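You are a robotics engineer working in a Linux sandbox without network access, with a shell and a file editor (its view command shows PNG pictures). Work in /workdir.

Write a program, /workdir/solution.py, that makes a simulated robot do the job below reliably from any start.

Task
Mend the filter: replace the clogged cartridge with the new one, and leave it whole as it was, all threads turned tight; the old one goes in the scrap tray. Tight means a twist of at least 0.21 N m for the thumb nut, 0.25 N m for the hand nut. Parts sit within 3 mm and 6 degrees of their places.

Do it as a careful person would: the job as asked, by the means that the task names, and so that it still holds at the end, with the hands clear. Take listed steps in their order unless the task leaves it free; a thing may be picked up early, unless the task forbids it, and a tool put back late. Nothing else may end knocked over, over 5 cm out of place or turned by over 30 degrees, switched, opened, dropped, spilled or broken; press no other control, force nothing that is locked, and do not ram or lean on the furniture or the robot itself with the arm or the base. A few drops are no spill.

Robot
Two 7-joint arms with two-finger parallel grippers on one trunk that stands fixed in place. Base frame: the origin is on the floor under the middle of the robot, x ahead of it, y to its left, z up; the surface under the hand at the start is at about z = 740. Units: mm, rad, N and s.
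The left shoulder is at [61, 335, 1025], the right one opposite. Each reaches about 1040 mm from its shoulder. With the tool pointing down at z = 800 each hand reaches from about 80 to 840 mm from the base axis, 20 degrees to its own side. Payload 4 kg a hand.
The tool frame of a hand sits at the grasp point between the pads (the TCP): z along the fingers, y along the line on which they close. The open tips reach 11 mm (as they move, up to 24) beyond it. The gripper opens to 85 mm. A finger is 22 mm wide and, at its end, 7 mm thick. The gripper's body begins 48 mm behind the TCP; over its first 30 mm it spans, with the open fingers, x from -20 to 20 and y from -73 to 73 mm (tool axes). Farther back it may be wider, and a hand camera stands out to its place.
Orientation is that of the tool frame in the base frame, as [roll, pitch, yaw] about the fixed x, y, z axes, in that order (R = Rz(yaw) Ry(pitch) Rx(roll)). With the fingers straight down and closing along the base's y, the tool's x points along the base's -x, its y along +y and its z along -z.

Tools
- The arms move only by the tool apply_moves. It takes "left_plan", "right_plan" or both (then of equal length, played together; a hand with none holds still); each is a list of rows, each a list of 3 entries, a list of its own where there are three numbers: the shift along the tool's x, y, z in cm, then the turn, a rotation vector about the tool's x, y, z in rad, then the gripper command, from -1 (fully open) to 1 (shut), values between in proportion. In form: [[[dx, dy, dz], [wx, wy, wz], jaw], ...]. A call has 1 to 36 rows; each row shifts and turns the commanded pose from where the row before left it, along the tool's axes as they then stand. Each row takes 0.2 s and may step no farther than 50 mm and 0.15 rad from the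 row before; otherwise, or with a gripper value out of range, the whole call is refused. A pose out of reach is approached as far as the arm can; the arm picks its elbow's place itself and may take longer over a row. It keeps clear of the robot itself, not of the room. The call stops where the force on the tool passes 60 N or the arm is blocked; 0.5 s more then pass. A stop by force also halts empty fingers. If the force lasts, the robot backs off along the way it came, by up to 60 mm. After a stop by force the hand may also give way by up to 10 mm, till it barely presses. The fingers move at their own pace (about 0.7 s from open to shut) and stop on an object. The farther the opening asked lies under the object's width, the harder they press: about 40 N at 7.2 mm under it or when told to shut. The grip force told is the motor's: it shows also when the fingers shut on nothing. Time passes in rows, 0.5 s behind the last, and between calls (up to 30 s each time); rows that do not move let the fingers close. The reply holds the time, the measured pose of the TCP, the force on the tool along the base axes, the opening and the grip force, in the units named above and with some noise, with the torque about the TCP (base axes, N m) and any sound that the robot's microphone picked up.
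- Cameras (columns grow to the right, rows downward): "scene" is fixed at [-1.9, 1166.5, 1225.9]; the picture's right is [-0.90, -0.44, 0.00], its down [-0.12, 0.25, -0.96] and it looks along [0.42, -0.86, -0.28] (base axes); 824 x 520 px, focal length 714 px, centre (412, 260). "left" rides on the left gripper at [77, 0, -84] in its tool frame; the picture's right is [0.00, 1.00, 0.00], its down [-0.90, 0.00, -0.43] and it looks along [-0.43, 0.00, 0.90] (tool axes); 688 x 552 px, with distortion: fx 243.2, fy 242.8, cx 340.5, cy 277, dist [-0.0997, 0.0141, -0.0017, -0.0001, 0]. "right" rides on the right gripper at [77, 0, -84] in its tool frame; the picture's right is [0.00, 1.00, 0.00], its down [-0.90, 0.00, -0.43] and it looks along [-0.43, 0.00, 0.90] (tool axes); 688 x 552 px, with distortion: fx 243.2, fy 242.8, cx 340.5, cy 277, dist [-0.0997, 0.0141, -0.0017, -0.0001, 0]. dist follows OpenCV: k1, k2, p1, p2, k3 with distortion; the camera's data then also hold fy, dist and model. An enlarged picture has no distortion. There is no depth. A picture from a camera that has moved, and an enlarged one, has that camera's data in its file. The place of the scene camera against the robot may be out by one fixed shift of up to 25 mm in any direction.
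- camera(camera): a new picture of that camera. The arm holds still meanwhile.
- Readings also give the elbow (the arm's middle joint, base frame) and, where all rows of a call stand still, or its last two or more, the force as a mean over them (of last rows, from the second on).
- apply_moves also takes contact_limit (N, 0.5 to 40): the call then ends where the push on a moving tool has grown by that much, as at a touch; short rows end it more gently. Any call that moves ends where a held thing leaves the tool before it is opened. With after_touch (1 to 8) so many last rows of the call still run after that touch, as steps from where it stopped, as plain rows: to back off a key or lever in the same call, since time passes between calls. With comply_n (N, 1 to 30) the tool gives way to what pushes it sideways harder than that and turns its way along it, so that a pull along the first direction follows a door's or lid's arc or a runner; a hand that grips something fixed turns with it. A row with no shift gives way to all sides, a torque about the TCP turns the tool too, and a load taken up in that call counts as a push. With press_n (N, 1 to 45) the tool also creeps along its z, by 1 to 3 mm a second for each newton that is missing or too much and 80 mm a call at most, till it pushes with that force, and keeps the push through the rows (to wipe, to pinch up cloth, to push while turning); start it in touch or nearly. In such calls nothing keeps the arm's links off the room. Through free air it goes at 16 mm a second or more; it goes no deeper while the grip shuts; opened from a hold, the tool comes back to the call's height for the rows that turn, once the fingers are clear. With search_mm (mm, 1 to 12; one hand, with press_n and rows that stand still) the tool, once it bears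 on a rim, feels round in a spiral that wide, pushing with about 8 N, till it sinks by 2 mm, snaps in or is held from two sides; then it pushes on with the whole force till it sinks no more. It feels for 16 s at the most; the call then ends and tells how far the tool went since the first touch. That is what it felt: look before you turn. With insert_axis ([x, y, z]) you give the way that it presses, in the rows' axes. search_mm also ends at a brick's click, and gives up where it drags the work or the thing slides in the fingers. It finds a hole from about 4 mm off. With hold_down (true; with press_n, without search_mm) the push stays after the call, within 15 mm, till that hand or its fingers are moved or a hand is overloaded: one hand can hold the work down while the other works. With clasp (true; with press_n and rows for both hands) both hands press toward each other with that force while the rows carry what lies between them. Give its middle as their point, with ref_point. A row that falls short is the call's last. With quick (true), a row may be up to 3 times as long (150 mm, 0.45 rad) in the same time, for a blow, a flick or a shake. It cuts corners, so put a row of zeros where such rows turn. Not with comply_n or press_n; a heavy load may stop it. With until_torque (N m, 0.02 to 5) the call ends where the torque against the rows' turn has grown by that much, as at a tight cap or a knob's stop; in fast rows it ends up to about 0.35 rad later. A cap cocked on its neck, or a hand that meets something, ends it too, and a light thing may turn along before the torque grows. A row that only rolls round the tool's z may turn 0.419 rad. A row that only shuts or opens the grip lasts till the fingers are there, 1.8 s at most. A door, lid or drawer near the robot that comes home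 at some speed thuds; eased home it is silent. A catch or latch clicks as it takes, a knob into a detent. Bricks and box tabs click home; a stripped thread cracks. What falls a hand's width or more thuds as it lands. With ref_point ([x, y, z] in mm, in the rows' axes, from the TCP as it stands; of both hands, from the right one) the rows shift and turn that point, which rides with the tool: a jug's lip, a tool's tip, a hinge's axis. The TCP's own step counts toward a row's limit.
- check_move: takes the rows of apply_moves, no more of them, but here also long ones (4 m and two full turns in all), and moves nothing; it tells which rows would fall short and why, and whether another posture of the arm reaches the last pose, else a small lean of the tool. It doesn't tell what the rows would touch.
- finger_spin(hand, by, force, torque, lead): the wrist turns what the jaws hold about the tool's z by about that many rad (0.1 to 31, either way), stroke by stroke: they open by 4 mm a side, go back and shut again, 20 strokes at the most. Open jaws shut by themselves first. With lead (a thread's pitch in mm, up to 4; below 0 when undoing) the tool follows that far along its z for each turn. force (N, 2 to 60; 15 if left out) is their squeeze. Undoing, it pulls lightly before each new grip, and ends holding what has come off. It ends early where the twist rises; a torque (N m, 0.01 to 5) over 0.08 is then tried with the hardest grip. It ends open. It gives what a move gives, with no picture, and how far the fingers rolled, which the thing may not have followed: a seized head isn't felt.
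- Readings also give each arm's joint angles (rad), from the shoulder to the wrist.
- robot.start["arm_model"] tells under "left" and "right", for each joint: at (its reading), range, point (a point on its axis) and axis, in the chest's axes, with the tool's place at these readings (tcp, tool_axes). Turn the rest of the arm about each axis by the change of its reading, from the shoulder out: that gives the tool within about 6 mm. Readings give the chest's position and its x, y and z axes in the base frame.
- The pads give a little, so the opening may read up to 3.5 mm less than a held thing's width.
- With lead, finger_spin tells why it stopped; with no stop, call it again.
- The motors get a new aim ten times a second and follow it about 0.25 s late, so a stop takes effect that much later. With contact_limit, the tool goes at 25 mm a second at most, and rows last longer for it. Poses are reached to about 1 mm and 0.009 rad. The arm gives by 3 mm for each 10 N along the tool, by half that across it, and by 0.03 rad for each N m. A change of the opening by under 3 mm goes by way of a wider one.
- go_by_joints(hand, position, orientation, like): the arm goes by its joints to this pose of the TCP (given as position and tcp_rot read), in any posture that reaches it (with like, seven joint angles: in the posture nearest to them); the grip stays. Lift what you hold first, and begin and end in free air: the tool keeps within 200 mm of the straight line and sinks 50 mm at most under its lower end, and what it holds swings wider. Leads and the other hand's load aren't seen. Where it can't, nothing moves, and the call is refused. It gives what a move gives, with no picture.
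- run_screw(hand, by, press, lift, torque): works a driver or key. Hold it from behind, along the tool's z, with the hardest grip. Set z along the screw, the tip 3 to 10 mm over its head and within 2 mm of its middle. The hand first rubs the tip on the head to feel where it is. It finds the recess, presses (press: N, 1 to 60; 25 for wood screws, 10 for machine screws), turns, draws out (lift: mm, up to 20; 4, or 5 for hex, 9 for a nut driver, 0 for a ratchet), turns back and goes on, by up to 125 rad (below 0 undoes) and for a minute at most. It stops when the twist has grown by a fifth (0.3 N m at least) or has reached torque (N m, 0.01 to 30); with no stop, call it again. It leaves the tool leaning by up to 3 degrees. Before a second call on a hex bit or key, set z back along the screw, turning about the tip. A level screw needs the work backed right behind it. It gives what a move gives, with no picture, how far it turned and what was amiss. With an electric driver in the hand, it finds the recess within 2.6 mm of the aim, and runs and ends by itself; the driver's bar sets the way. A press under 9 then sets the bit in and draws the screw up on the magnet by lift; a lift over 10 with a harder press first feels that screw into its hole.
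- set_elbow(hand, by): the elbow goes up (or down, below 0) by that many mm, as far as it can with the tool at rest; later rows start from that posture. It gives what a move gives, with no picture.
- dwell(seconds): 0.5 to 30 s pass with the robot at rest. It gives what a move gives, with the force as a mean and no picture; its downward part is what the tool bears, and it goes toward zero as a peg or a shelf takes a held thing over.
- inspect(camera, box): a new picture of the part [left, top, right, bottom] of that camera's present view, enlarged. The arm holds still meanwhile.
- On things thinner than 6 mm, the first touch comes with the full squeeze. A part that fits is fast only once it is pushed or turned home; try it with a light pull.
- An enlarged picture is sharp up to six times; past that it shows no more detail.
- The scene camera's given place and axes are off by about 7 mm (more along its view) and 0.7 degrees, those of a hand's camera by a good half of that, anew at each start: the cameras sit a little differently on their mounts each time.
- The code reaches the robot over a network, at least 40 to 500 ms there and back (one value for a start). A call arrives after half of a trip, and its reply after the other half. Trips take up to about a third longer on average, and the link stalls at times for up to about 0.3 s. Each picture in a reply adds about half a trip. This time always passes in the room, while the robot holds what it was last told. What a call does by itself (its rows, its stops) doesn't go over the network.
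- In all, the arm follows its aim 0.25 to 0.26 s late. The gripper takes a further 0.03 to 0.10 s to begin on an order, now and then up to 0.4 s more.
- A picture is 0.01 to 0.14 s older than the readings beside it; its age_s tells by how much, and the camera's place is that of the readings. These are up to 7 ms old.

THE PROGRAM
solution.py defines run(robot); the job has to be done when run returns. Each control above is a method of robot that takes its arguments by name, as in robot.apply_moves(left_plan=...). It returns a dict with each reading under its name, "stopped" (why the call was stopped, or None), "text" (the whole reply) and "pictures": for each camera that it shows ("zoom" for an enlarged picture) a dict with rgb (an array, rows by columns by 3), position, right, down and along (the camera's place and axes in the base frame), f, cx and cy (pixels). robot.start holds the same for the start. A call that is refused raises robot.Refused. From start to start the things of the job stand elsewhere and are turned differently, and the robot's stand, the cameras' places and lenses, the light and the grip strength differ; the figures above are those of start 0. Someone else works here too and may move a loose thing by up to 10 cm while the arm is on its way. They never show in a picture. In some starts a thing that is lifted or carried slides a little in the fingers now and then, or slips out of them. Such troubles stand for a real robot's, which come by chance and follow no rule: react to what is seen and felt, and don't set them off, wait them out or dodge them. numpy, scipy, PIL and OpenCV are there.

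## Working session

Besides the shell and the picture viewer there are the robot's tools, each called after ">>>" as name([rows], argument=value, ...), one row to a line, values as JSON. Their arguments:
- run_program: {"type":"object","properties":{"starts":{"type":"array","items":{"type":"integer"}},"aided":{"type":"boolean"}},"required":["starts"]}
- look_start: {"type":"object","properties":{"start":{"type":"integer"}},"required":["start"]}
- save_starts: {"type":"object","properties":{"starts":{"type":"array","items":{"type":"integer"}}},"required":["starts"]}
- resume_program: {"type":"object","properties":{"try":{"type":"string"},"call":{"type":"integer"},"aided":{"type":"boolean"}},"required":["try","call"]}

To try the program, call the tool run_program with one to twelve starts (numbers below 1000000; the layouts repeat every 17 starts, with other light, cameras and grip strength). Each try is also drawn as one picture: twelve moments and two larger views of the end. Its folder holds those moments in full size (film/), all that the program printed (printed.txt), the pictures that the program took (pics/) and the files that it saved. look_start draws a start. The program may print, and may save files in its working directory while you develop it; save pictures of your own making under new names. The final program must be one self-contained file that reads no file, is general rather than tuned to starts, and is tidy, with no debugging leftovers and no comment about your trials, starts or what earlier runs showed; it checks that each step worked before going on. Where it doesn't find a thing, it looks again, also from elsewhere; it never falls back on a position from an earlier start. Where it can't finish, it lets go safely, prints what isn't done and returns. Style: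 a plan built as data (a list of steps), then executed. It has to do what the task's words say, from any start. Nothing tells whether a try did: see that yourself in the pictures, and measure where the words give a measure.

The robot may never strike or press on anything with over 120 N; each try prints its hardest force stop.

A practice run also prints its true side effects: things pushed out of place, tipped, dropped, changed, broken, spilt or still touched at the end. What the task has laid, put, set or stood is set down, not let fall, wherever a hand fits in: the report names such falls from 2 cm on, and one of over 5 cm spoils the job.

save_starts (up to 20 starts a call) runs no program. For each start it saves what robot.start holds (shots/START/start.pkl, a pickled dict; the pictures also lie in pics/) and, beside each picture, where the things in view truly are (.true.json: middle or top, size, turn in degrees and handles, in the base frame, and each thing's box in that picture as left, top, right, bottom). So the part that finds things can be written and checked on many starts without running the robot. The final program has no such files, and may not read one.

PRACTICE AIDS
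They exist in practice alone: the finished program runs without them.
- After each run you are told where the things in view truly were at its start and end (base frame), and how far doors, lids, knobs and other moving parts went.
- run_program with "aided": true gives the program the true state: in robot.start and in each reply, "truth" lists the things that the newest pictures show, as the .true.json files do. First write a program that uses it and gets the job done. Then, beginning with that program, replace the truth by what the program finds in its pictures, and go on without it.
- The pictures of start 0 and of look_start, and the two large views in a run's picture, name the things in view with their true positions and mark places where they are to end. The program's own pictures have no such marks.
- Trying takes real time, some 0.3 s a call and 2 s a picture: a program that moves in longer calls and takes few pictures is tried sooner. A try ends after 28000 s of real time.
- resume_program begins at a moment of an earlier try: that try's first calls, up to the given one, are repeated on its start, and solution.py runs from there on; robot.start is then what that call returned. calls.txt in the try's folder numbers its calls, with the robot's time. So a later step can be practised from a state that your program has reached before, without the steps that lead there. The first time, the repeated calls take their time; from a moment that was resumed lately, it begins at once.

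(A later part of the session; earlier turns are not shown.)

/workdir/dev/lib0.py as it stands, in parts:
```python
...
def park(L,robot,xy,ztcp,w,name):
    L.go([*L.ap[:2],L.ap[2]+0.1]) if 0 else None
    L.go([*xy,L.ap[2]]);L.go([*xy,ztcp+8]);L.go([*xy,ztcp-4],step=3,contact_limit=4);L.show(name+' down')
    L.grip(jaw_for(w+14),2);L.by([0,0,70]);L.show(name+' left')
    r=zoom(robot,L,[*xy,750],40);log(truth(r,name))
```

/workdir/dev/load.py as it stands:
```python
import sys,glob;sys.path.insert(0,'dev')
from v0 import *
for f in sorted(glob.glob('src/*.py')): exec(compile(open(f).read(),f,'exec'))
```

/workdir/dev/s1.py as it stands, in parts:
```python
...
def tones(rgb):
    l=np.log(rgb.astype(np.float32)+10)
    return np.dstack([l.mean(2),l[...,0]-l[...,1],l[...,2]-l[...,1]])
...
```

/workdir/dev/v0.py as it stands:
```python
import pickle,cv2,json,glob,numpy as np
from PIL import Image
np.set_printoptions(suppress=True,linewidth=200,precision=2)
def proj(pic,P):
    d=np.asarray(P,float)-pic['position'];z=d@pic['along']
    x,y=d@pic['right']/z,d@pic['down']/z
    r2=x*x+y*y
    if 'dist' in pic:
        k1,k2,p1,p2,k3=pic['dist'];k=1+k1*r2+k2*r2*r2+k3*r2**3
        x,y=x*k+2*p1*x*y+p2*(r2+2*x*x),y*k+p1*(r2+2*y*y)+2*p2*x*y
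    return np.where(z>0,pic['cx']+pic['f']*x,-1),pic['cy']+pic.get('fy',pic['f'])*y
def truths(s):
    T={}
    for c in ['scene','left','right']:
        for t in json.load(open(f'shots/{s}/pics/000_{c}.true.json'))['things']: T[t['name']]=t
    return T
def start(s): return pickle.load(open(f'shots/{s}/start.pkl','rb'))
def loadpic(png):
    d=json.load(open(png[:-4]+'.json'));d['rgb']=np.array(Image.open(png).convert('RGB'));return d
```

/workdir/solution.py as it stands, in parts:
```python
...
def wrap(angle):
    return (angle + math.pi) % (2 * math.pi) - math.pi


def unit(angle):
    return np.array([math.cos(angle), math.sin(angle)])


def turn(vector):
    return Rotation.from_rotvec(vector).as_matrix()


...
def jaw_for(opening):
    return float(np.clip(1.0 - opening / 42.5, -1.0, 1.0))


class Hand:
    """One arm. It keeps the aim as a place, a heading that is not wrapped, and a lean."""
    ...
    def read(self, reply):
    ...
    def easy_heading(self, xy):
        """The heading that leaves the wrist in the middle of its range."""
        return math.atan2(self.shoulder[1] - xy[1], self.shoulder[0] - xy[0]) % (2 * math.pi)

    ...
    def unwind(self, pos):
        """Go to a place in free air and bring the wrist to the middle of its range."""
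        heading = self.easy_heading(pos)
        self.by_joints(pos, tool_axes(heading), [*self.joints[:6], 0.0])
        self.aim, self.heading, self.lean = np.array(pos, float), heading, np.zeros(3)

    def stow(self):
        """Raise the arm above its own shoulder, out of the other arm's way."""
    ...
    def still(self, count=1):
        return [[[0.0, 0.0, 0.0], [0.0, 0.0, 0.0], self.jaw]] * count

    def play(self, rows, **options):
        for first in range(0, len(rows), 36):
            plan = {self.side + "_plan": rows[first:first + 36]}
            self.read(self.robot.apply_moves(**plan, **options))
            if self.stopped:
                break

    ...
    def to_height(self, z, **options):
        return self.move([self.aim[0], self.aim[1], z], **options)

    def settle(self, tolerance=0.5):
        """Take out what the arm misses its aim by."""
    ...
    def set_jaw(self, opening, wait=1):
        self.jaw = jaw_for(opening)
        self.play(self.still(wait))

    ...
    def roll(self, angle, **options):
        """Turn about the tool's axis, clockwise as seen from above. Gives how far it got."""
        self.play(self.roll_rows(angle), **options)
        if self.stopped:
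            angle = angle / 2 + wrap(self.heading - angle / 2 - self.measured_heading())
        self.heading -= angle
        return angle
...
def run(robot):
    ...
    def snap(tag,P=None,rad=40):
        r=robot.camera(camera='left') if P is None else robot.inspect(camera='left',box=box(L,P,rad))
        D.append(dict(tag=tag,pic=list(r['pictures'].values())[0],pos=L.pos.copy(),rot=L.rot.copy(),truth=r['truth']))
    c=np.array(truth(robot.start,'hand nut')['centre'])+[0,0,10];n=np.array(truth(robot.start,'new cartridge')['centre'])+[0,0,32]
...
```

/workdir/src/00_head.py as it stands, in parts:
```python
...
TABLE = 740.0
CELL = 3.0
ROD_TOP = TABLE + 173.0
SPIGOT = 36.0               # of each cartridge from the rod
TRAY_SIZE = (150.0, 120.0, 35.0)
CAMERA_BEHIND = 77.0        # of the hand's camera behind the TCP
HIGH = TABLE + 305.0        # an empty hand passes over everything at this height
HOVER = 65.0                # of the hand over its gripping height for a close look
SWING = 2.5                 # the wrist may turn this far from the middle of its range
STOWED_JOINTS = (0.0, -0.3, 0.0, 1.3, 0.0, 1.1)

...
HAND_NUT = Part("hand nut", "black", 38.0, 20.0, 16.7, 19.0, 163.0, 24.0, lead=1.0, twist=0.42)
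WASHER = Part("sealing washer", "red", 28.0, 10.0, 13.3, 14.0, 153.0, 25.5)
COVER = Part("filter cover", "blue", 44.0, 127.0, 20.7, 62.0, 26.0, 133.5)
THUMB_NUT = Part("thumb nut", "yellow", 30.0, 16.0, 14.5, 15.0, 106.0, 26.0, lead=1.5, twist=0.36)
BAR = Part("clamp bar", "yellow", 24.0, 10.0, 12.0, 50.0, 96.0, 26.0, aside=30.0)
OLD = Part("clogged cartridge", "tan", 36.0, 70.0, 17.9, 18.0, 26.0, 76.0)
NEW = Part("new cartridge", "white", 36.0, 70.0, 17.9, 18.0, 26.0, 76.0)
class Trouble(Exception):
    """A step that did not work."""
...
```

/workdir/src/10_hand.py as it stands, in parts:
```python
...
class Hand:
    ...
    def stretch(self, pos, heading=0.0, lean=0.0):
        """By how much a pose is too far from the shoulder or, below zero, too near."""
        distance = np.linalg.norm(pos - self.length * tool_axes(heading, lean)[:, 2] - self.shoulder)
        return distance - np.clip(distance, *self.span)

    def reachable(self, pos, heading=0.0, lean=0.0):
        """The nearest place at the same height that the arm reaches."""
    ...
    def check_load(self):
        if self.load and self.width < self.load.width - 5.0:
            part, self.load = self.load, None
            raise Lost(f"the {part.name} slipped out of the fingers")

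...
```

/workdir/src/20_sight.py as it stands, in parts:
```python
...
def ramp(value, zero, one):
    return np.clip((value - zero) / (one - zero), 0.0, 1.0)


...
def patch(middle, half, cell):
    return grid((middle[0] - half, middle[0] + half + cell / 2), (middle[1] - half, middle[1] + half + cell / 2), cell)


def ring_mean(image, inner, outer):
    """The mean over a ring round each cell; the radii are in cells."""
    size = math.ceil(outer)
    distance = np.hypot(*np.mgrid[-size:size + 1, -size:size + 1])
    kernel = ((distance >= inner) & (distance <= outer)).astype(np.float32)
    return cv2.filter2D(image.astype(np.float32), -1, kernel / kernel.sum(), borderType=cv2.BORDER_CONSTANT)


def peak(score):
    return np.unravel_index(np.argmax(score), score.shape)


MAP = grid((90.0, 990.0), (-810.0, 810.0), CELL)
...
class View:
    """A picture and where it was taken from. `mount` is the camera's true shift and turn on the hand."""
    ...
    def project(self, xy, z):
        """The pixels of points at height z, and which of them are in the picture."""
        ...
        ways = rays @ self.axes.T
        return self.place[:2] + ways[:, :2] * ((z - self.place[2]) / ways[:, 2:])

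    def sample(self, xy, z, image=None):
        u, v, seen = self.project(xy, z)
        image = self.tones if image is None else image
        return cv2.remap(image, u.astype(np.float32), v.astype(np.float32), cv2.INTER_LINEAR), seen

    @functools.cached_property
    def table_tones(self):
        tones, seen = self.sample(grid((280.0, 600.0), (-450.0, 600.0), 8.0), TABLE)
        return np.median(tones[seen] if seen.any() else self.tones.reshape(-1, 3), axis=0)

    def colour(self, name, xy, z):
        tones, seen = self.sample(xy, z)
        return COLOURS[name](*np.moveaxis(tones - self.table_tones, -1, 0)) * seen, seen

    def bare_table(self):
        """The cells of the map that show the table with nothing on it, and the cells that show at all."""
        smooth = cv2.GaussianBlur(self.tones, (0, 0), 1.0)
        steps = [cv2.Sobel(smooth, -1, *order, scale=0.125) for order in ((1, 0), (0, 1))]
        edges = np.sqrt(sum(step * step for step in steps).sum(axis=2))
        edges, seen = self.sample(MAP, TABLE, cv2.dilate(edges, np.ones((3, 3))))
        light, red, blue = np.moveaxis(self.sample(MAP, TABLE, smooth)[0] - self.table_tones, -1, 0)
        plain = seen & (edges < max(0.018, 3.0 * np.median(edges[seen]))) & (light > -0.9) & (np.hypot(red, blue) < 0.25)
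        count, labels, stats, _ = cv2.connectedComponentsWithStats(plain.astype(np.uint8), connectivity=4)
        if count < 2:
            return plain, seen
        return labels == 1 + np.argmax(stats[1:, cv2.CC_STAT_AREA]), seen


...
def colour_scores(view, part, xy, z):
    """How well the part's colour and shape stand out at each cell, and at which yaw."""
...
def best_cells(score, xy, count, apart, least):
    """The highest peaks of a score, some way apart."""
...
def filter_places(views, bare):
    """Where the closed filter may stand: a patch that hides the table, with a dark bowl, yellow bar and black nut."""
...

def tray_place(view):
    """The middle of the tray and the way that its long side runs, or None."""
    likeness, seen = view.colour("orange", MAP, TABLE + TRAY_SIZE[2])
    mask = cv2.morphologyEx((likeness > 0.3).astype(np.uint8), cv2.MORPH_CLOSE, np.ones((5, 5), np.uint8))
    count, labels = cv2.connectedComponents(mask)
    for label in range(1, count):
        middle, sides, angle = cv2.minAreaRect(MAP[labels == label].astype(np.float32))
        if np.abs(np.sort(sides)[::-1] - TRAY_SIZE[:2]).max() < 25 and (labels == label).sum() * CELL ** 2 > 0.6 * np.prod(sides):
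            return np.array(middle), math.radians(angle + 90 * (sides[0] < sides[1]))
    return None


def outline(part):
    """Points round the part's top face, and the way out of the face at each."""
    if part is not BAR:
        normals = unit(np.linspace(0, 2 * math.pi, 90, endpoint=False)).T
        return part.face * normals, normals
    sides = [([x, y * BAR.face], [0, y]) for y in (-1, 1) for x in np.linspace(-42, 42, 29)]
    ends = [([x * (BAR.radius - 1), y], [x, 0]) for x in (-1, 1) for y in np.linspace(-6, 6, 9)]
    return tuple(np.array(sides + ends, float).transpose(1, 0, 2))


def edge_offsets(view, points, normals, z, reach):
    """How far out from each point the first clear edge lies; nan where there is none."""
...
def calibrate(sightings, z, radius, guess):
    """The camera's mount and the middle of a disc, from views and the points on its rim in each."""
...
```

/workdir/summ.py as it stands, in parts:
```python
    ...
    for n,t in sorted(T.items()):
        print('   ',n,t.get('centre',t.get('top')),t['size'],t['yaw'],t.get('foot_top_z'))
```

```bash
cd /workdir && python3 - <<'E'
s=open('src/20_sight.py').read()
a=s.index('def tray_place');b=s.index('def outline')
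s=s[:a]+'''def tray_place(view):
    """The middle of the tray and the way that its long side runs, or None."""
    likeness, seen = view.colour("orange", MAP, TABLE + TRAY_SIZE[2])
    mask = cv2.morphologyEx((likeness > 0.3).astype(np.uint8), cv2.MORPH_CLOSE, np.ones((5, 5), np.uint8))
    count, labels = cv2.connectedComponents(mask)
    for label in range(1, count):
        cells = MAP[labels == label].astype(np.float32)
        middle, sides, angle = cv2.minAreaRect(cells)
        distance = np.linalg.norm(MAP - middle, axis=2)
        if (np.abs(np.sort(sides)[::-1] - TRAY_SIZE[:2]).max() < 22 and len(cells) * CELL ** 2 > 0.7 * np.prod(sides)
                and view.bare[(distance > 110) & (distance < 130)].mean() > 0.3):
            return np.array(middle), math.radians(angle + 90 * (sides[0] < sides[1]))
    return None


def loose_places(view, part, bare):
    """Where the part may stand on the table, each with its yaw."""
    score, yaws = colour_scores(view, part, MAP, TABLE + part.height)
    open_round = ring_mean(bare, (part.radius + 14) / CELL, (part.radius + 32) / CELL)
    return score * ramp(open_round, 0.3, 0.9), yaws


'''+s[b:]
s=s.replace('''    def bare_table(self):
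        """The cells of the map that show the table with nothing on it, and the cells that show at all."""''','''    @functools.cached_property
    def seen(self):
        return self.project(MAP, TABLE)[2]

    @functools.cached_property
    def bare(self):
        """The cells of the map that show the table with nothing on it: the largest stretch without edges."""''')
s=s.replace("            return plain, seen\n","            return plain\n").replace("cv2.CC_STAT_AREA]), seen","cv2.CC_STAT_AREA])")
open('src/20_sight.py','w').write(s)
E
cat > src/30_job.py <<'E'


# ---------------------------------------------------------------- the job

class Job:
    """What the robot knows of the things, and the steps of the plan."""

    def __init__(self, robot):
        self.robot = robot
        self.hands = {side: Hand(robot, side) for side in ("left", "right")}
        self.hand = self.hands["left"]
        self.mount = np.zeros(6)
        self.bare = None            # the table that was free at the start
        self.axis = None            # of the filter's rod
        self.inlet = None           # the way from the rod to the cartridge that is changed
        self.tray = None
        self.places = {}            # of the parts that stand on the table
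        self.spots = {}             # kept free for parts to be put on
        self.offset = np.zeros(2)   # of the held part's middle from the TCP: ahead, and to the left

    # ------------------------------------------------------------ looking

    def look(self):
        side = self.hand.side
        return View(self.robot.camera(camera=side)["pictures"][side], self.hand.rot, self.mount, rows=FINGER_ROW)

    def look_closely(self, xy, z, radius):
        hand = self.hand
        lens, tcp = self.lens
        corners = np.column_stack([xy + radius * unit(np.arange(8) * math.pi / 4).T, np.full(8, z)])
        corners = tcp + (corners - hand.pos) @ hand.rot @ lens.tool.T
        pixels = np.array(lens.project(corners[:, :2], corners[:, 2])[:2])
        size = np.array(lens.tones.shape[1::-1])
        half = np.minimum(np.maximum(np.ptp(pixels, axis=1) / 2, size / 12), size / 2 - 1)
        middle = np.clip((pixels.min(axis=1) + pixels.max(axis=1)) / 2, half, size - half - 1)
        box = [int(v) for v in (*(middle - half), *(middle + half))]
        return View(self.robot.inspect(camera=hand.side, box=box)["pictures"]["zoom"], hand.rot, self.mount)

    def sight(self, part, xy, foot, yaw=0.0, reach=10.0):
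        """The part's outline in a close look at where it is thought to be, or None."""
        z = foot + part.height
        return locate(self.look_closely(xy, z, outline(part)[0].max() + reach + 6), part, xy, z, yaw, reach)

    def look_down_on(self, xy, height=HIGH, behind=0.0, swing=0.0):
        """A picture with the camera straight over the place, or as near to that as the arm gets."""
        heading = self.hand.easy_heading(xy) + swing
        pos = [*(xy + (CAMERA_BEHIND + behind) * unit(heading)), height]
        self.travel(self.hand.reachable(pos), heading)
        return self.look()

    def stands(self, xy):
        """Pictures of a place, then from places round it."""
        yield self.look_down_on(xy)
        for shift in ((0, 130), (0, -130), (-130, 0), (110, 0), (0, 300), (0, -300)):
            yield self.look_down_on(xy + shift, HIGH + 50)

    def pick_out(self, view, part, bare, near=None):
        """The part on the table in this picture, proved by its outline, or None."""
        score, yaws = loose_places(view, part, bare)
        score *= np.linalg.norm(MAP - self.axis, axis=2) > 85
        if near is not None:
            score *= 0.5 + 0.5 * ramp(np.linalg.norm(MAP - near, axis=2), 300, 100)
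        for cell in best_cells(score, MAP, 3, 25.0, 0.15):
            fit = self.sight(part, MAP[cell], TABLE, yaws[cell])
            if fit:
                self.places[part] = fit.xy
                return fit
        return None

    def find(self, part):
        """Look for a part on the table. Gives its outline and a picture from straight over it."""
        near = self.places.get(part, self.axis)
        for view in self.stands(near):
            fit = self.pick_out(view, part, view.bare, near)
            if fit:
                return fit, (view if np.linalg.norm(fit.xy - view.place[:2]) < 50 else self.look_down_on(fit.xy))
        raise Trouble(f"the {part.name} is not to be seen")

    def find_tray(self):
        for view in self.stands(self.axis if self.tray is None else self.tray[0]):
            self.tray = tray_place(view)
            if self.tray:
                return self.tray
        raise Trouble("the scrap tray is not to be seen")

    # ------------------------------------------------------------ finding the way

    def travel(self, pos, heading, lean=0.0):
        """Up, over everything, and down to a pose."""
        hand = self.hand
        pos = np.array(pos, float)
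        level = max(pos[2], ROD_TOP + 20 + hand.load.grip if hand.load else HIGH)
        if np.linalg.norm(pos[:2] - hand.aim[:2]) > 15 or abs(heading - hand.heading) > 0.1:
            if hand.aim[2] < level - 1:
                hand.go(hand.reachable([*hand.aim[:2], level], hand.heading, hand.lean))
            hand.go(hand.reachable([*pos[:2], level], heading, lean), heading, lean)
        hand.go(pos, heading, lean, hold=2)

    def lean_for(self, xy, heading, heights):
        """The least lean with which the hand reaches all these heights over a place, or None."""
        for lean in sorted(np.linspace(-0.48, 0.48, 25), key=abs):
            if not any(self.hand.stretch(np.array([*xy, z]), heading, lean) for z in heights):
                return float(lean)
        return None

    def choose_pose(self, view, part, xy, yaw=None):
        """The heading and lean that leave the hand most room round a part on the table."""
        blocked = (view.seen & ~view.bare).astype(np.float32)
        if COVER in self.places and part is not COVER:
            blocked[np.linalg.norm(MAP - self.places[COVER], axis=2) < COVER.radius + 5] = 3.0
        blocked = cv2.GaussianBlur(blocked, (0, 0), 2.0)
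        easy = self.hand.easy_heading(xy)
        headings = easy + (np.linspace(-2.25, 2.25, 19) if yaw is None else wrap(yaw - easy + np.array([0, math.pi])))
        jaw = part.width / 2
        outposts = [(ahead, side * left, weight) for ahead in (-12, 12) for side in (-1, 1)
                    for left, weight in ((jaw + 12, 3.0), (jaw + 26, 2.0), (60, 1.0), (78, 1.0))]
        outposts += [(ahead, left, 0.7) for ahead in (-65, -90, -115) for left in (-25, 0, 25)]
        options = []
        for heading in headings[np.abs(headings - easy) < SWING]:
            tcp = xy - part.aside * unit(heading)
            lean = self.lean_for(tcp, heading, [TABLE + part.grip, TABLE + part.grip + HOVER])
            if lean is not None:
                cost = 40 * abs(lean) + 0.3 * abs(heading - easy)
                for ahead, left, weight in outposts:
                    cell = (tcp + ahead * unit(heading) + left * unit(heading + math.pi / 2) - MAP[0, 0]) / CELL
                    cost += weight * blocked[tuple(np.clip(np.round(cell).astype(int), 0, np.array(blocked.shape) - 1))]
                options.append((cost, float(heading), lean))
        if not options:
            raise Trouble(f"the {part.name} is out of reach")
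        return min(options)[1:]

    def choose_spot(self, part):
        """The free place on the table that is best for a part: room all round, well in reach, near the filter."""
        room = cv2.distanceTransform(self.bare.astype(np.uint8), cv2.DIST_L2, 5) * CELL
        score = ramp(room - part.radius, 0, 50 if part is COVER else 80)
        for other, xy in [*self.spots.items(), *self.places.items()]:
            if other is not part:
                gap = np.linalg.norm(MAP - xy, axis=2) - other.radius - part.radius
                score = np.minimum(score, ramp(gap, 0, 100 if COVER in (part, other) else 75 if NEW in (part, other) else 55))
        reach = np.linalg.norm(MAP - self.hand.shoulder[:2], axis=2) - part.aside * np.array([[[1]], [[-1]]])
        score = np.minimum(score, np.minimum(ramp(reach[0], 255, 310), ramp(reach[1], 620, 570)))
        best = peak(score - np.linalg.norm(MAP - self.axis, axis=2) / 3000)
        if score[best] < 0.25:
            raise Trouble(f"there is no room on the table for the {part.name}")
        self.spots[part] = MAP[best]

    # ------------------------------------------------------------ gripping and letting go

    def over(self, xy, z, heading):
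        """Where the TCP has to be for the middle of the held part to be over a place."""
        return np.array([*(xy - self.offset[0] * unit(heading) - self.offset[1] * unit(heading + math.pi / 2)), z])

    def let_go(self, part, rise=HOVER):
        hand = self.hand
        hand.load = None
        hand.set_jaw(part.width + 14, 2)
        if not hand.to_height(hand.aim[2] + rise, step=20):
            raise Trouble(f"the hand did not come clear of the {part.name}")

    def grip(self, part, xy, foot, heading, lean=0.0, squeeze=85.0):
        """Take a last look at a part, lower the hand round it and shut the fingers."""
        hand = self.hand
        self.offset = np.array([part.aside, 0.0])
        hand.jaw = jaw_for(part.width + 14)
        self.travel(self.over(xy, foot + part.grip + HOVER, heading), heading, lean)
        fit = self.sight(part, xy, foot, heading)
        if not fit:
            raise Trouble(f"the {part.name} is not where it was")
        if part is BAR:
            heading += wrap(2 * (fit.yaw - heading)) / 2
        height = foot + part.grip
        hand.go(self.over(fit.xy, height + max(part.height + 30 - part.grip, 0) + 8, heading), heading, hold=1)
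        hand.settle()
        hand.to_height(height, step=5, contact_limit=6)
        if hand.aim[2] > height + 2.0:
            hand.to_height(height + HOVER)
            raise Trouble(f"the fingers met something over the {part.name}")
        hand.settle(0.6)
        hand.set_jaw(part.width - squeeze, 2)
        if abs(hand.width - part.width) > 4.0:
            self.let_go(part)
            raise Trouble(f"the fingers did not close on the {part.name}")
        hand.load = part
        return fit

    def check_hold(self, part):
        """Look at how the part sits in the fingers."""
        hand = self.hand
        xy = hand.pos[:2] + part.aside * unit(hand.heading)
        fit = self.sight(part, xy, hand.pos[2] - part.grip, hand.heading, reach=6.0)
        NOTE("hold", part.name, fit and ((fit.xy - xy) @ turn([0, 0, hand.heading])[:2, :2]).round(2), fit and (round(fit.swell, 2), round(fit.share, 2)), hand.width)
        return fit

    def lower(self, part, foot, force=4.0):
        """Lower the held part until it rests. True where it does so at the right height."""
        hand = self.hand
        height = foot + part.grip
        hand.to_height(height - 6, step=5, contact_limit=force)
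        NOTE("lower", part.name, round(hand.pos[2] - height, 1), hand.force, hand.stopped)
        return abs(hand.pos[2] - height) < 4.0

    def put_down(self, part):
        """Stand the held part on a free spot of the table."""
        hand = self.hand
        for _ in range(4):
            if part not in self.spots:
                self.choose_spot(part)
            spot = self.spots[part]
            heading, lean = hand.easy_heading(spot), hand.lean
            behind = 110.0 if part is COVER else 0.0
            level = ROD_TOP + 20 + part.grip
            self.travel(hand.reachable([*(spot + (CAMERA_BEHIND + behind) * unit(heading)), level], heading, lean), heading, lean)
            view = self.look()
            under = np.linalg.norm(MAP - spot, axis=2) < part.radius + 18
            if (view.seen & ~view.bare)[under].mean() < 0.04:
                heading = self.choose_pose(view, part, spot)[0] if not lean else heading
                self.travel(self.over(spot, TABLE + part.grip + 18, heading), heading, lean)
                self.check_hold(part)
                if self.lower(part, TABLE):
                    self.places[part] = self.spots.pop(part)
                    self.let_go(part)
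                    return
            NOTE("spot taken", part.name, spot)
            self.bare &= ~under
            del self.spots[part]
        raise Trouble(f"the {part.name} could not be put down")

    def pick_up(self, part):
        """Take a part from the table so that it hangs straight under an upright hand."""
        for _ in range(3):
            fit, view = self.find(part)
            heading, lean = self.choose_pose(view, part, fit.xy, fit.yaw if part is BAR else None)
            self.grip(part, fit.xy, TABLE, heading, lean)
            self.hand.go(self.hand.aim + [0, 0, HOVER], step=20)
            del self.places[part]
            if not lean:
                return
            self.put_down(part)
        raise Trouble(f"the {part.name} could not be taken upright")

    # ------------------------------------------------------------ at the filter

    def seat(self, part):
        """Where a part belongs in the filter, and the heading of a hand that misses the rod there."""
        hand = self.hand
        easy = hand.easy_heading(self.axis)
        if part is BAR:
            return self.axis, easy + wrap(2 * (self.inlet - easy)) / 2
        if part in (OLD, NEW):
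            return self.axis + SPIGOT * unit(self.inlet), easy + wrap(2 * (self.inlet - easy)) / 2
        return self.axis, easy

    def draw_off(self, part):
        """Lift the held part straight up until it is clear of the rod."""
        hand = self.hand
        if not hand.to_height(hand.aim[2] + 14, step=4, contact_limit=15):
            hand.to_height(TABLE + part.seat + part.grip, step=4, contact_limit=5)
            self.let_go(part)
            raise Trouble(f"the {part.name} does not come off")
        hand.go([*hand.aim[:2], ROD_TOP + 20 + part.grip], step=10)

    def slide_on(self, part, heading, rest, force):
        """Lower the held part over the rod until it rests this high over its seat."""
        hand = self.hand
        xy = self.seat(part)[0]
        self.travel(self.over(xy, ROD_TOP + 20 + part.grip, heading), heading)
        self.check_hold(part)
        start = {COVER: TABLE + COVER.seat + 50, NEW: TABLE + NEW.seat + 35}.get(part, ROD_TOP + 8)
        hand.settle()
        hand.go(self.over(xy, start + part.grip, heading), step=12, hold=1)
        hand.settle()
        if not self.lower(part, TABLE + part.seat + rest, force):
            self.draw_off(part)
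            self.put_down(part)
            raise Trouble(f"the {part.name} did not go on")

    def still_threaded(self):
        """Pull lightly at the held nut."""
        hand = self.hand
        height = hand.aim[2]
        hand.to_height(height + 2.8, hold=3)
        NOTE("pull", round(height, 1), hand.force, hand.width)
        threaded = hand.force[2] < -1.5
        hand.to_height(height)
        return threaded

    def wind_back(self, part, angle, rise):
        """Open, turn back, go with the nut's travel and shut again."""
        hand = self.hand
        hand.load = None
        hand.set_jaw(part.width + 10)
        hand.roll(angle)
        hand.go([*self.axis, hand.aim[2] + rise], hold=1)
        hand.settle(0.8)
        hand.set_jaw(part.width - 5)
        hand.load = part
        hand.check_load()

    # ------------------------------------------------------------ the steps

    def survey(self):
        """Find the filter, the new cartridge, the tray and the free table; measure the camera's mount."""
        views = [View(self.robot.start["pictures"][side], hand.rot) for side, hand in self.hands.items()]
        guesses = filter_places(views, views[0].bare | views[1].bare)
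        side, other = ("right", "left") if guesses and guesses[0][1] < 0 else ("left", "right")
        hand = self.hand = self.hands[side]
        self.lens = (views[side == "right"], hand.pos.copy())
        self.hands[other].stow()
        hand.go(hand.reachable([*hand.aim[:2], HIGH + 75]))
        hand.unwind()
        middle = guesses[0] if guesses else np.array([450.0, 0.0])
        outward = math.copysign(1.0, hand.shoulder[1])
        for shift in ((-40, 430), (0, 200), (0, -240), (0, 0)):
            xy = middle + np.multiply(shift, [1, outward])
            views.append(self.look_down_on(xy, HIGH + 50))
        self.bare = functools.reduce(np.logical_or, [view.bare for view in views])
        for guess in filter_places(views, self.bare):
            if self.measure_rod(guess):
                break
        else:
            raise Trouble("the filter is not to be seen")
        for view in views[2:]:
            self.tray = self.tray or tray_place(view)
        scores = [loose_places(view, NEW, self.bare)[0] for view in views]
        total = np.sum(np.maximum(scores, 0), axis=0) * (np.linalg.norm(MAP - self.axis, axis=2) > 110)
        self.places[NEW] = MAP[peak(total)]
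        self.find(NEW)
        for part in (COVER, BAR, HAND_NUT, THUMB_NUT, WASHER):
            self.choose_spot(part)
        NOTE("survey", self.axis, self.tray, self.places.values(), [(p.name, xy) for p, xy in self.spots.items()])

    def measure_rod(self, guess):
        """See the hand nut from several sides: that gives the rod's place and the camera's mount."""
        hand = self.hand
        foot = TABLE + HAND_NUT.seat
        top = foot + HAND_NUT.height
        self.look_down_on(guess)
        fit = self.sight(HAND_NUT, guess, foot, reach=25.0)
        if not fit:
            return False
        sightings = []
        for swing, behind, rise in ((0, 77, 120), (0, 0, 65), (-1.9, 0, 65), (-1.9, 60, 65), (1.9, 0, 110), (1.9, 0, 65)):
            heading = hand.easy_heading(fit.xy) + swing
            hand.go(hand.reachable([*(fit.xy + behind * unit(heading)), top + rise]), heading, hold=2)
            view = self.look_closely(fit.xy, top, 42.0)
            seen = locate(view, HAND_NUT, fit.xy, top, reach=18.0)
            if seen:
                sightings.append((view, seen.points))
        if len(sightings) < 5:
            return False
        mount, axis, scatter = calibrate(sightings, top, HAND_NUT.face, fit.xy)
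        NOTE("calibrated", mount.round(4), axis.round(2), round(scatter, 2), len(sightings))
        if scatter < 0.4:
            self.mount, self.axis = mount, axis
        return scatter < 0.4

    def unscrew(self, part):
        hand = self.hand
        easy = hand.easy_heading(self.axis)
        self.grip(part, self.axis, TABLE + part.seat, easy - SWING, squeeze=85.0)
        for stroke in range(14):
            if stroke:
                self.wind_back(part, 2 * SWING, part.lead * SWING / math.pi)
            hand.roll(-2 * SWING)
            if stroke > 3 and not self.still_threaded():
                hand.set_jaw(0.0)
                self.draw_off(part)
                return self.put_down(part)
        self.let_go(part)
        raise Trouble(f"the {part.name} does not come off")

    def take_off(self, part):
        xy, heading = self.seat(part)
        self.grip(part, xy, TABLE + part.seat, heading)
        self.draw_off(part)
        self.put_down(part)

    def gauge(self):
        """Measure the line on which the cartridges stand, by the clamp bar that still holds them."""
        foot = TABLE + BAR.seat
        for view in self.stands(self.axis):
            area = patch(self.axis, 90.0, 1.5)
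            score, yaws = colour_scores(view, BAR, area, foot + BAR.height)
            fit = self.sight(BAR, self.axis, foot, yaws[area.shape[0] // 2, area.shape[1] // 2], reach=4.0)
            if fit:
                self.inlet = fit.yaw
                NOTE("gauge", math.degrees(fit.yaw), fit.xy - self.axis, fit.share)
                return
        raise Trouble("the clamp bar is not to be seen")

    def tell_clogged(self):
        """The clogged cartridge has a tan cap, the carbon one a green cap."""
        for view in self.stands(self.axis):
            caps = [view.sample(patch(self.axis + way * SPIGOT * unit(self.inlet), 9.0, 1.0), TABLE + OLD.seat + OLD.height)
                    for way in (1, -1)]
            redder = np.median(caps[0][0][..., 1]) - np.median(caps[1][0][..., 1])
            NOTE("redder", redder)
            if abs(redder) > 0.25 and all(seen.all() for _, seen in caps):
                self.inlet += 0.0 if redder > 0 else math.pi
                return
        raise Trouble("the clogged cartridge cannot be told from the other")

    def scrap(self, part):
        hand = self.hand
        xy, heading = self.seat(part)
        self.grip(part, xy, TABLE + part.seat, heading)
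        self.draw_off(part)
        middle, yaw = self.find_tray()
        heading = hand.easy_heading(middle)
        sides = turn([0.0, 0.0, yaw])[:2, :2]
        floor = TABLE + 4.0
        heights = [floor + part.grip, floor + part.grip + 55]
        for inward in np.linspace(0, 60, 7):
            xy = middle + sides @ np.clip(inward * unit(heading) @ sides, [-36, -22], [36, 22])
            lean = self.lean_for(xy, heading, heights)
            if lean == 0:
                break
        if lean is None:
            raise Trouble("the scrap tray is out of reach")
        NOTE("tray", middle, xy, lean)
        self.travel([*(xy - 35 * math.sin(lean) * unit(heading)), heights[1]], heading, lean)
        self.check_hold(part)
        if not self.lower(part, floor):
            NOTE("tray touch off")
        self.let_go(part, 50.0)

    def put_on(self, part):
        self.pick_up(part)
        self.slide_on(part, self.seat(part)[1], 0.0, 8.0)
        self.let_go(part)
        fit = self.sight(part, self.seat(part)[0], TABLE + part.seat, self.hand.heading)
        NOTE("seated", part.name, fit and (fit.xy - self.seat(part)[0], fit.swell, fit.share))

    def screw_on(self, part):
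        hand = self.hand
        easy = hand.easy_heading(self.axis)
        self.pick_up(part)
        self.slide_on(part, easy + SWING, 10.0 if part is THUMB_NUT else 6.3, 5.0)
        hand.set_jaw(part.width - 5)
        hand.to_height(hand.aim[2] - 1.5)
        for stroke in range(16):
            turned = hand.roll(2 * SWING, until_torque=0.12)
            NOTE("stroke", stroke, hand.pos - [*self.axis, TABLE + part.seat + part.grip], hand.force, hand.twist, hand.stopped)
            if not turned:
                break
            if stroke < 2:
                self.still_threaded()
            self.wind_back(part, -2 * SWING, -part.lead * SWING / math.pi)
        self.wind_back(part, hand.heading - easy - 1.0, 0.0)
        hand.set_jaw(0.0, 2)
        twists = []
        for _ in range(40):
            hand.roll(0.04)
            readings = []
            for _ in range(3):
                hand.play(hand.still())
                readings.append(hand.twist)
            twists.append(np.mean(readings))
            NOTE("twist", readings)
            if np.mean(twists[-2:]) > part.twist:
                break
        self.let_go(part)

    def stand_back(self):
        self.travel([*self.hand.aim[:2], HIGH + 50], self.hand.easy_heading(self.hand.aim))
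        self.look()


PLAN = [
    ("survey", None),
    ("unscrew", HAND_NUT),
    ("take_off", WASHER),
    ("take_off", COVER),
    ("gauge", None),
    ("unscrew", THUMB_NUT),
    ("take_off", BAR),
    ("tell_clogged", None),
    ("scrap", OLD),
    ("put_on", NEW),
    ("put_on", BAR),
    ("screw_on", THUMB_NUT),
    ("put_on", COVER),
    ("put_on", WASHER),
    ("screw_on", HAND_NUT),
    ("stand_back", None),
]


def run(robot):
    job = Job(robot)
    for action, part in PLAN:
        for attempt in range(3):
            NOTE("STEP", action, part and part.name)
            try:
                getattr(job, action)(*([part] if part else []))
                break
            except Trouble as trouble:
                NOTE("TROUBLE", trouble)
                print("trouble:", trouble)
                job.look()
                if job.hand.load:
                    return
        else:
            return
E
sed -i 's/^STOWED_JOINTS/FINGER_ROW = 290            # the fingers show below this row of a picture\nSTOWED_JOINTS/' src/00_head.py
cat > dev/harness.py <<'E'


import pickle, time, traceback
np.set_printoptions(suppress=True, linewidth=200, precision=2)
_LOG = open("log.txt", "w")
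_S = dict(t=0.0, n=0, truth={}, job=None, recs=[])
def NOTE(*a): print(f"[{_S['t']:.0f}/{_S['n']}]", *a, file=_LOG, flush=True)
class _Spy:
    def __init__(s, robot):
        s.r = robot; s.start = robot.start; s.Refused = robot.Refused; s.see(robot.start)
    def see(s, r):
        job = _S["job"]; h = job and job.hand
        for t in r.get("truth", []) or []:
            n = t["name"]
            if "centre" not in t: continue
            c = np.array(t["centre"]); old = _S["truth"].get(n)
            if h and h.load and h.load.name == n:
                rel = (c - h.pos); rel[:2] = rel[:2] @ turn([0, 0, h.heading])[:2, :2]
                NOTE("   T held", n, rel.round(1), "tilt", t["tilt"], "foot", round(t["foot_top_z"][0] - h.pos[2] + h.load.grip, 1))
            elif old is None or np.abs(c - old[0]).max() > 1.5 or t["tilt"] != old[1]:
                NOTE("   T", n, t["centre"], "yaw", t["yaw"], "tilt", t["tilt"])
            _S["truth"][n] = (c, t["tilt"])
    def __getattr__(s, name):
        def call(**k):
            r = getattr(s.r, name)(**k); _S["n"] += 1; _S["t"] = r.get("clock", _S["t"])
            if r.get("stopped") and "contact_limit" not in k and "until_torque" not in k: NOTE("   stopped:", r["stopped"])
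            txt = r.get("text", "")
            for w in ("sound", "thud", "crack", "click"):
                if w in txt: NOTE("   heard:", txt[max(0, txt.index(w) - 60):txt.index(w) + 100].replace("\n", " | ")); break
            if r.get("pictures"):
                s.see(r); h = _S["job"].hand
                _S["recs"].append(dict(n=_S["n"], rot=h.rot.copy(), pos=h.pos.copy(), mount=_S["job"].mount.copy(), load=h.load and h.load.name, truth=r.get("truth")))
            return r
        return call
_init = Job.__init__
def _init2(s, robot):
    _init(s, robot); _S["job"] = s
Job.__init__ = _init2
_locate = locate
def locate(view, part, xy, z, yaw=0.0, reach=12.0):
    f = _locate(view, part, xy, z, yaw, reach); t = _S["truth"].get(part.name)
    _S["recs"][-1].update(part=part.name, xy=np.array(xy), z=z, yaw=yaw, reach=reach)
    NOTE("   see", part.name, "NONE" if not f else f"{f.xy.round(1)} moved {(f.xy - xy).round(1)} err {t and (f.xy - t[0][:2]).round(1)} swell {f.swell:.2f} share {f.share:.2f}")
    return f
_run = run
def run(robot):
    try: _run(_Spy(robot))
    except Exception:
        NOTE(traceback.format_exc()); print(traceback.format_exc()[-400:])
    finally:
        NOTE("END"); pickle.dump(_S["recs"], open("recs.pkl", "wb"))
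E
cat > build.sh <<'E'
#!/bin/sh
cd /workdir
if [ "$1" = dev ]; then cat src/*.py dev/harness.py > solution.py; else cat src/*.py | grep -v '^ *NOTE(' > solution.py; fi
python3 -c "import ast;ast.parse(open('solution.py').read())" && wc -l solution.py
E
chmod +x build.sh; ./build.sh dev
cat > dev/s5.py <<'E'
exec(open('dev/load.py').read())
class R: pass
ims=[]
for s in range(17):
    T=truths(s);r=R();r.start=start(s);J=Job(r)
    V=[View(r.start['pictures'][c]) for c in('left','right')]
    J.bare=V[0].bare|V[1].bare;J.axis=np.array(T['filter head']['centre'][:2]);J.places[NEW]=np.array(T['new cartridge']['centre'][:2])
    im=np.dstack([J.bare*200]*3).astype('u1').copy()
    for p,col in zip((COVER,BAR,HAND_NUT,THUMB_NUT,WASHER),[(255,0,0),(0,200,255),(0,0,0),(0,140,200),(0,0,255)]):
        try: J.choose_spot(p)
        except Trouble as e: print(s,e);continue
        k=((J.spots[p]-MAP[0,0])/CELL).astype(int);cv2.circle(im,(int(k[1]),int(k[0])),int(p.radius/CELL),col,-1)
    ims.append(im[::-1,::-1][40:,:440])
print(J.hand.span,J.hand.length)
ims+=[ims[0]*0]*3
cv2.imwrite('/tmp/m.png',cv2.resize(np.vstack([np.hstack(ims[i*5:i*5+5]) for i in range(4)]),None,fx=.7,fy=.7,interpolation=cv2.INTER_AREA))
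E
python3 dev/s5.py
```

```text
1062 solution.py
(np.float64(263.2701719069852), np.float64(720.2707322213296)) 309.5004038769578
```

View /tmp/m.png

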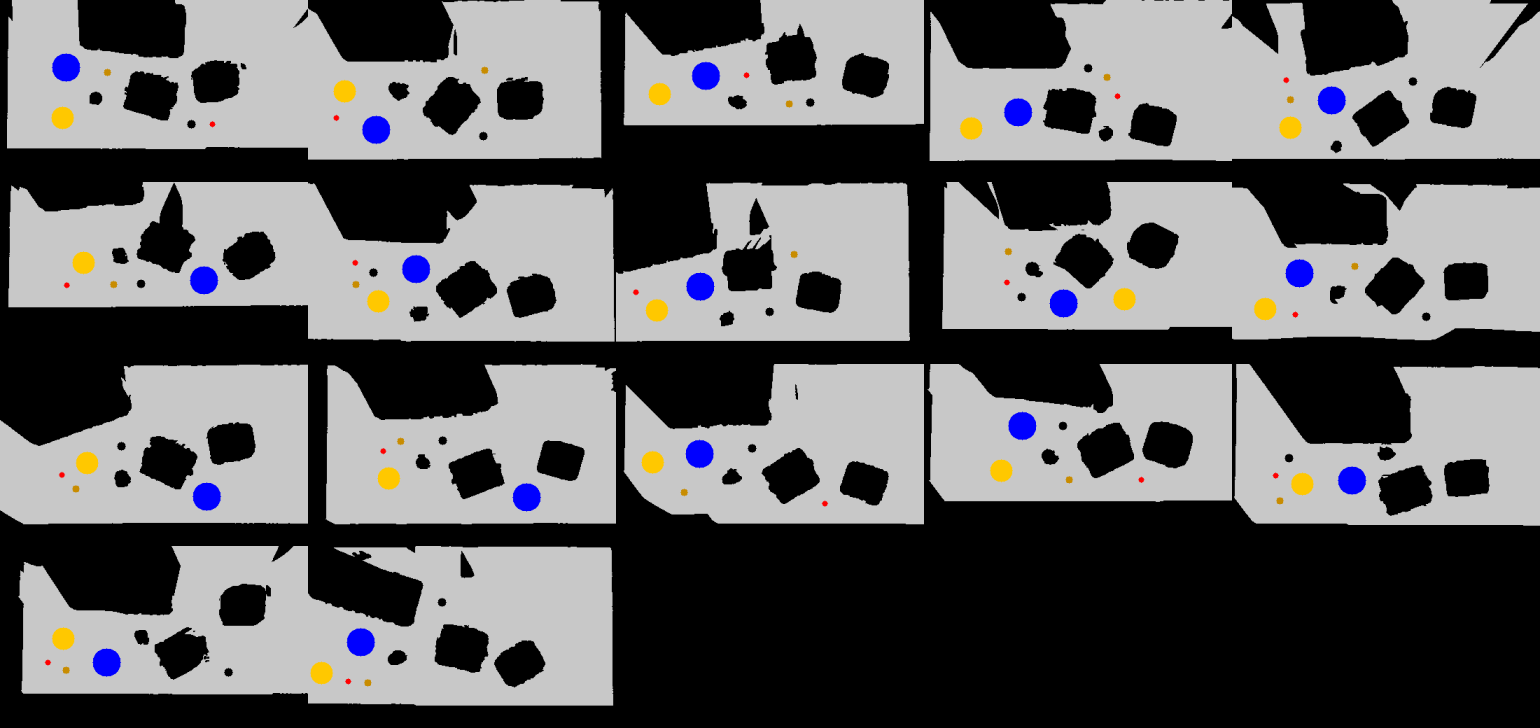

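>>> run_program(starts=[4,2], aided=true)

```text
start 4: the program ran to its end; ended at 708 s after 443 calls; force stops 0; side effects: rf nut is still touched; picture: runs/010_start4/film.png
truly, at the start (base frame, mm): filter head middle [355.0, 171.0, 827.0], turned -55.0 degrees; new cartridge middle [232.0, 365.0, 778.0], turned 11.0 degrees; carbon cartridge middle [375.0, 142.0, 804.0], turned -55.0 degrees; clamp bar middle [355.0, 171.0, 841.0], turned -55.0 degrees; filter cover middle [355.0, 171.0, 829.0], turned -55.0 degrees; sealing washer middle [355.0, 171.0, 898.0], turned -55.0 degrees; thumb nut middle [355.0, 171.0, 854.0], turned -55.0 degrees; hand nut middle [355.0, 171.0, 913.0], turned -55.0 degrees; clogged cartridge middle [334.0, 201.0, 804.0], turned -55.0 degrees; scrap top [395.0, -134.0, 744.0], turned -100.0 degrees; scrap tray middle [395.0, -134.0, 757.0], turned -100.0 degrees; filter leaflet middle [683.0, 290.0, 873.0], turned -78.0 degrees
truly, at the end (base frame, mm): filter head middle [355.0, 171.0, 827.0], turned -55.0 degrees; new cartridge middle [334.0, 201.0, 805.0], turned 2.0 degrees; carbon cartridge middle [375.0, 142.0, 805.0], turned -55.0 degrees; clamp bar middle [354.0, 172.0, 841.0], turned -56.0 degrees; filter cover middle [445.0, 378.0, 803.0], turned -15.0 degrees; sealing washer middle [530.0, 579.0, 745.0], turned 0.0 degrees; thumb nut middle [355.0, 172.0, 855.0], turned -114.0 degrees; hand nut middle [506.0, 29.0, 750.0], turned -74.0 degrees; clogged cartridge middle [395.0, -136.0, 782.0], turned -54.0 degrees; scrap top [395.0, -134.0, 744.0], turned -100.0 degrees; scrap tray middle [395.0, -134.0, 757.0], turned -100.0 degrees; filter leaflet middle [683.0, 290.0, 873.0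], turned -78.0 degrees
trouble: the filter cover slipped out of the fingers
trouble: the thumb nut slipped out of the fingers
trouble: the hand did not get to [ 447.  554. 1045.]: stopped in row 1 (left hand): the held thing left the tool; the commanded pose is now the measured one
trouble: the thumb nut slipped out of the fingers

start 2: the program ran to its end; ended at 242 s after 121 calls; force stops 0; side effects: none; picture: runs/010_start2/film.png
truly, at the start (base frame, mm): filter head middle [609.0, 56.0, 827.0], turned -82.0 degrees; new cartridge middle [426.0, 284.0, 778.0], turned 105.0 degrees; carbon cartridge middle [614.0, 20.0, 804.0], turned -82.0 degrees; clamp bar middle [609.0, 56.0, 841.0], turned -82.0 degrees; filter cover middle [609.0, 56.0, 829.0], turned -82.0 degrees; sealing washer middle [609.0, 56.0, 898.0], turned -82.0 degrees; thumb nut middle [609.0, 56.0, 854.0], turned -82.0 degrees; hand nut middle [609.0, 56.0, 913.0], turned -82.0 degrees; clogged cartridge middle [604.0, 91.0, 804.0], turned -82.0 degrees; scrap top [533.0, -257.0, 744.0], turned -104.0 degrees; scrap tray middle [533.0, -257.0, 757.0], turned -104.0 degrees
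truly, at the end (base frame, mm): filter head middle [609.0, 56.0, 827.0], turned -82.0 degrees; new cartridge middle [426.0, 284.0, 778.0], turned 105.0 degrees; carbon cartridge middle [614.0, 20.0, 804.0], turned -82.0 degrees; clamp bar middle [609.0, 56.0, 841.0], turned -82.0 degrees; filter cover middle [609.0, 56.0, 829.0], turned -82.0 degrees; sealing washer middle [610.0, 55.0, 898.0], turned -82.0 degrees; thumb nut middle [609.0, 56.0, 854.0], turned -82.0 degrees; clogged cartridge middle [604.0, 91.0, 804.0], turned -82.0 degrees; scrap top [533.0, -257.0, 744.0], turned -104.0 degrees; scrap tray middle [533.0, -257.0, 757.0], turned -104.0 degrees; filter leaflet middle [775.0, 415.0, 873.0], turned -79.0 degrees
trouble: the hand nut slipped out of the fingers
trouble: the hand nut is not where it was
trouble: the fingers did not close on the hand nut
```

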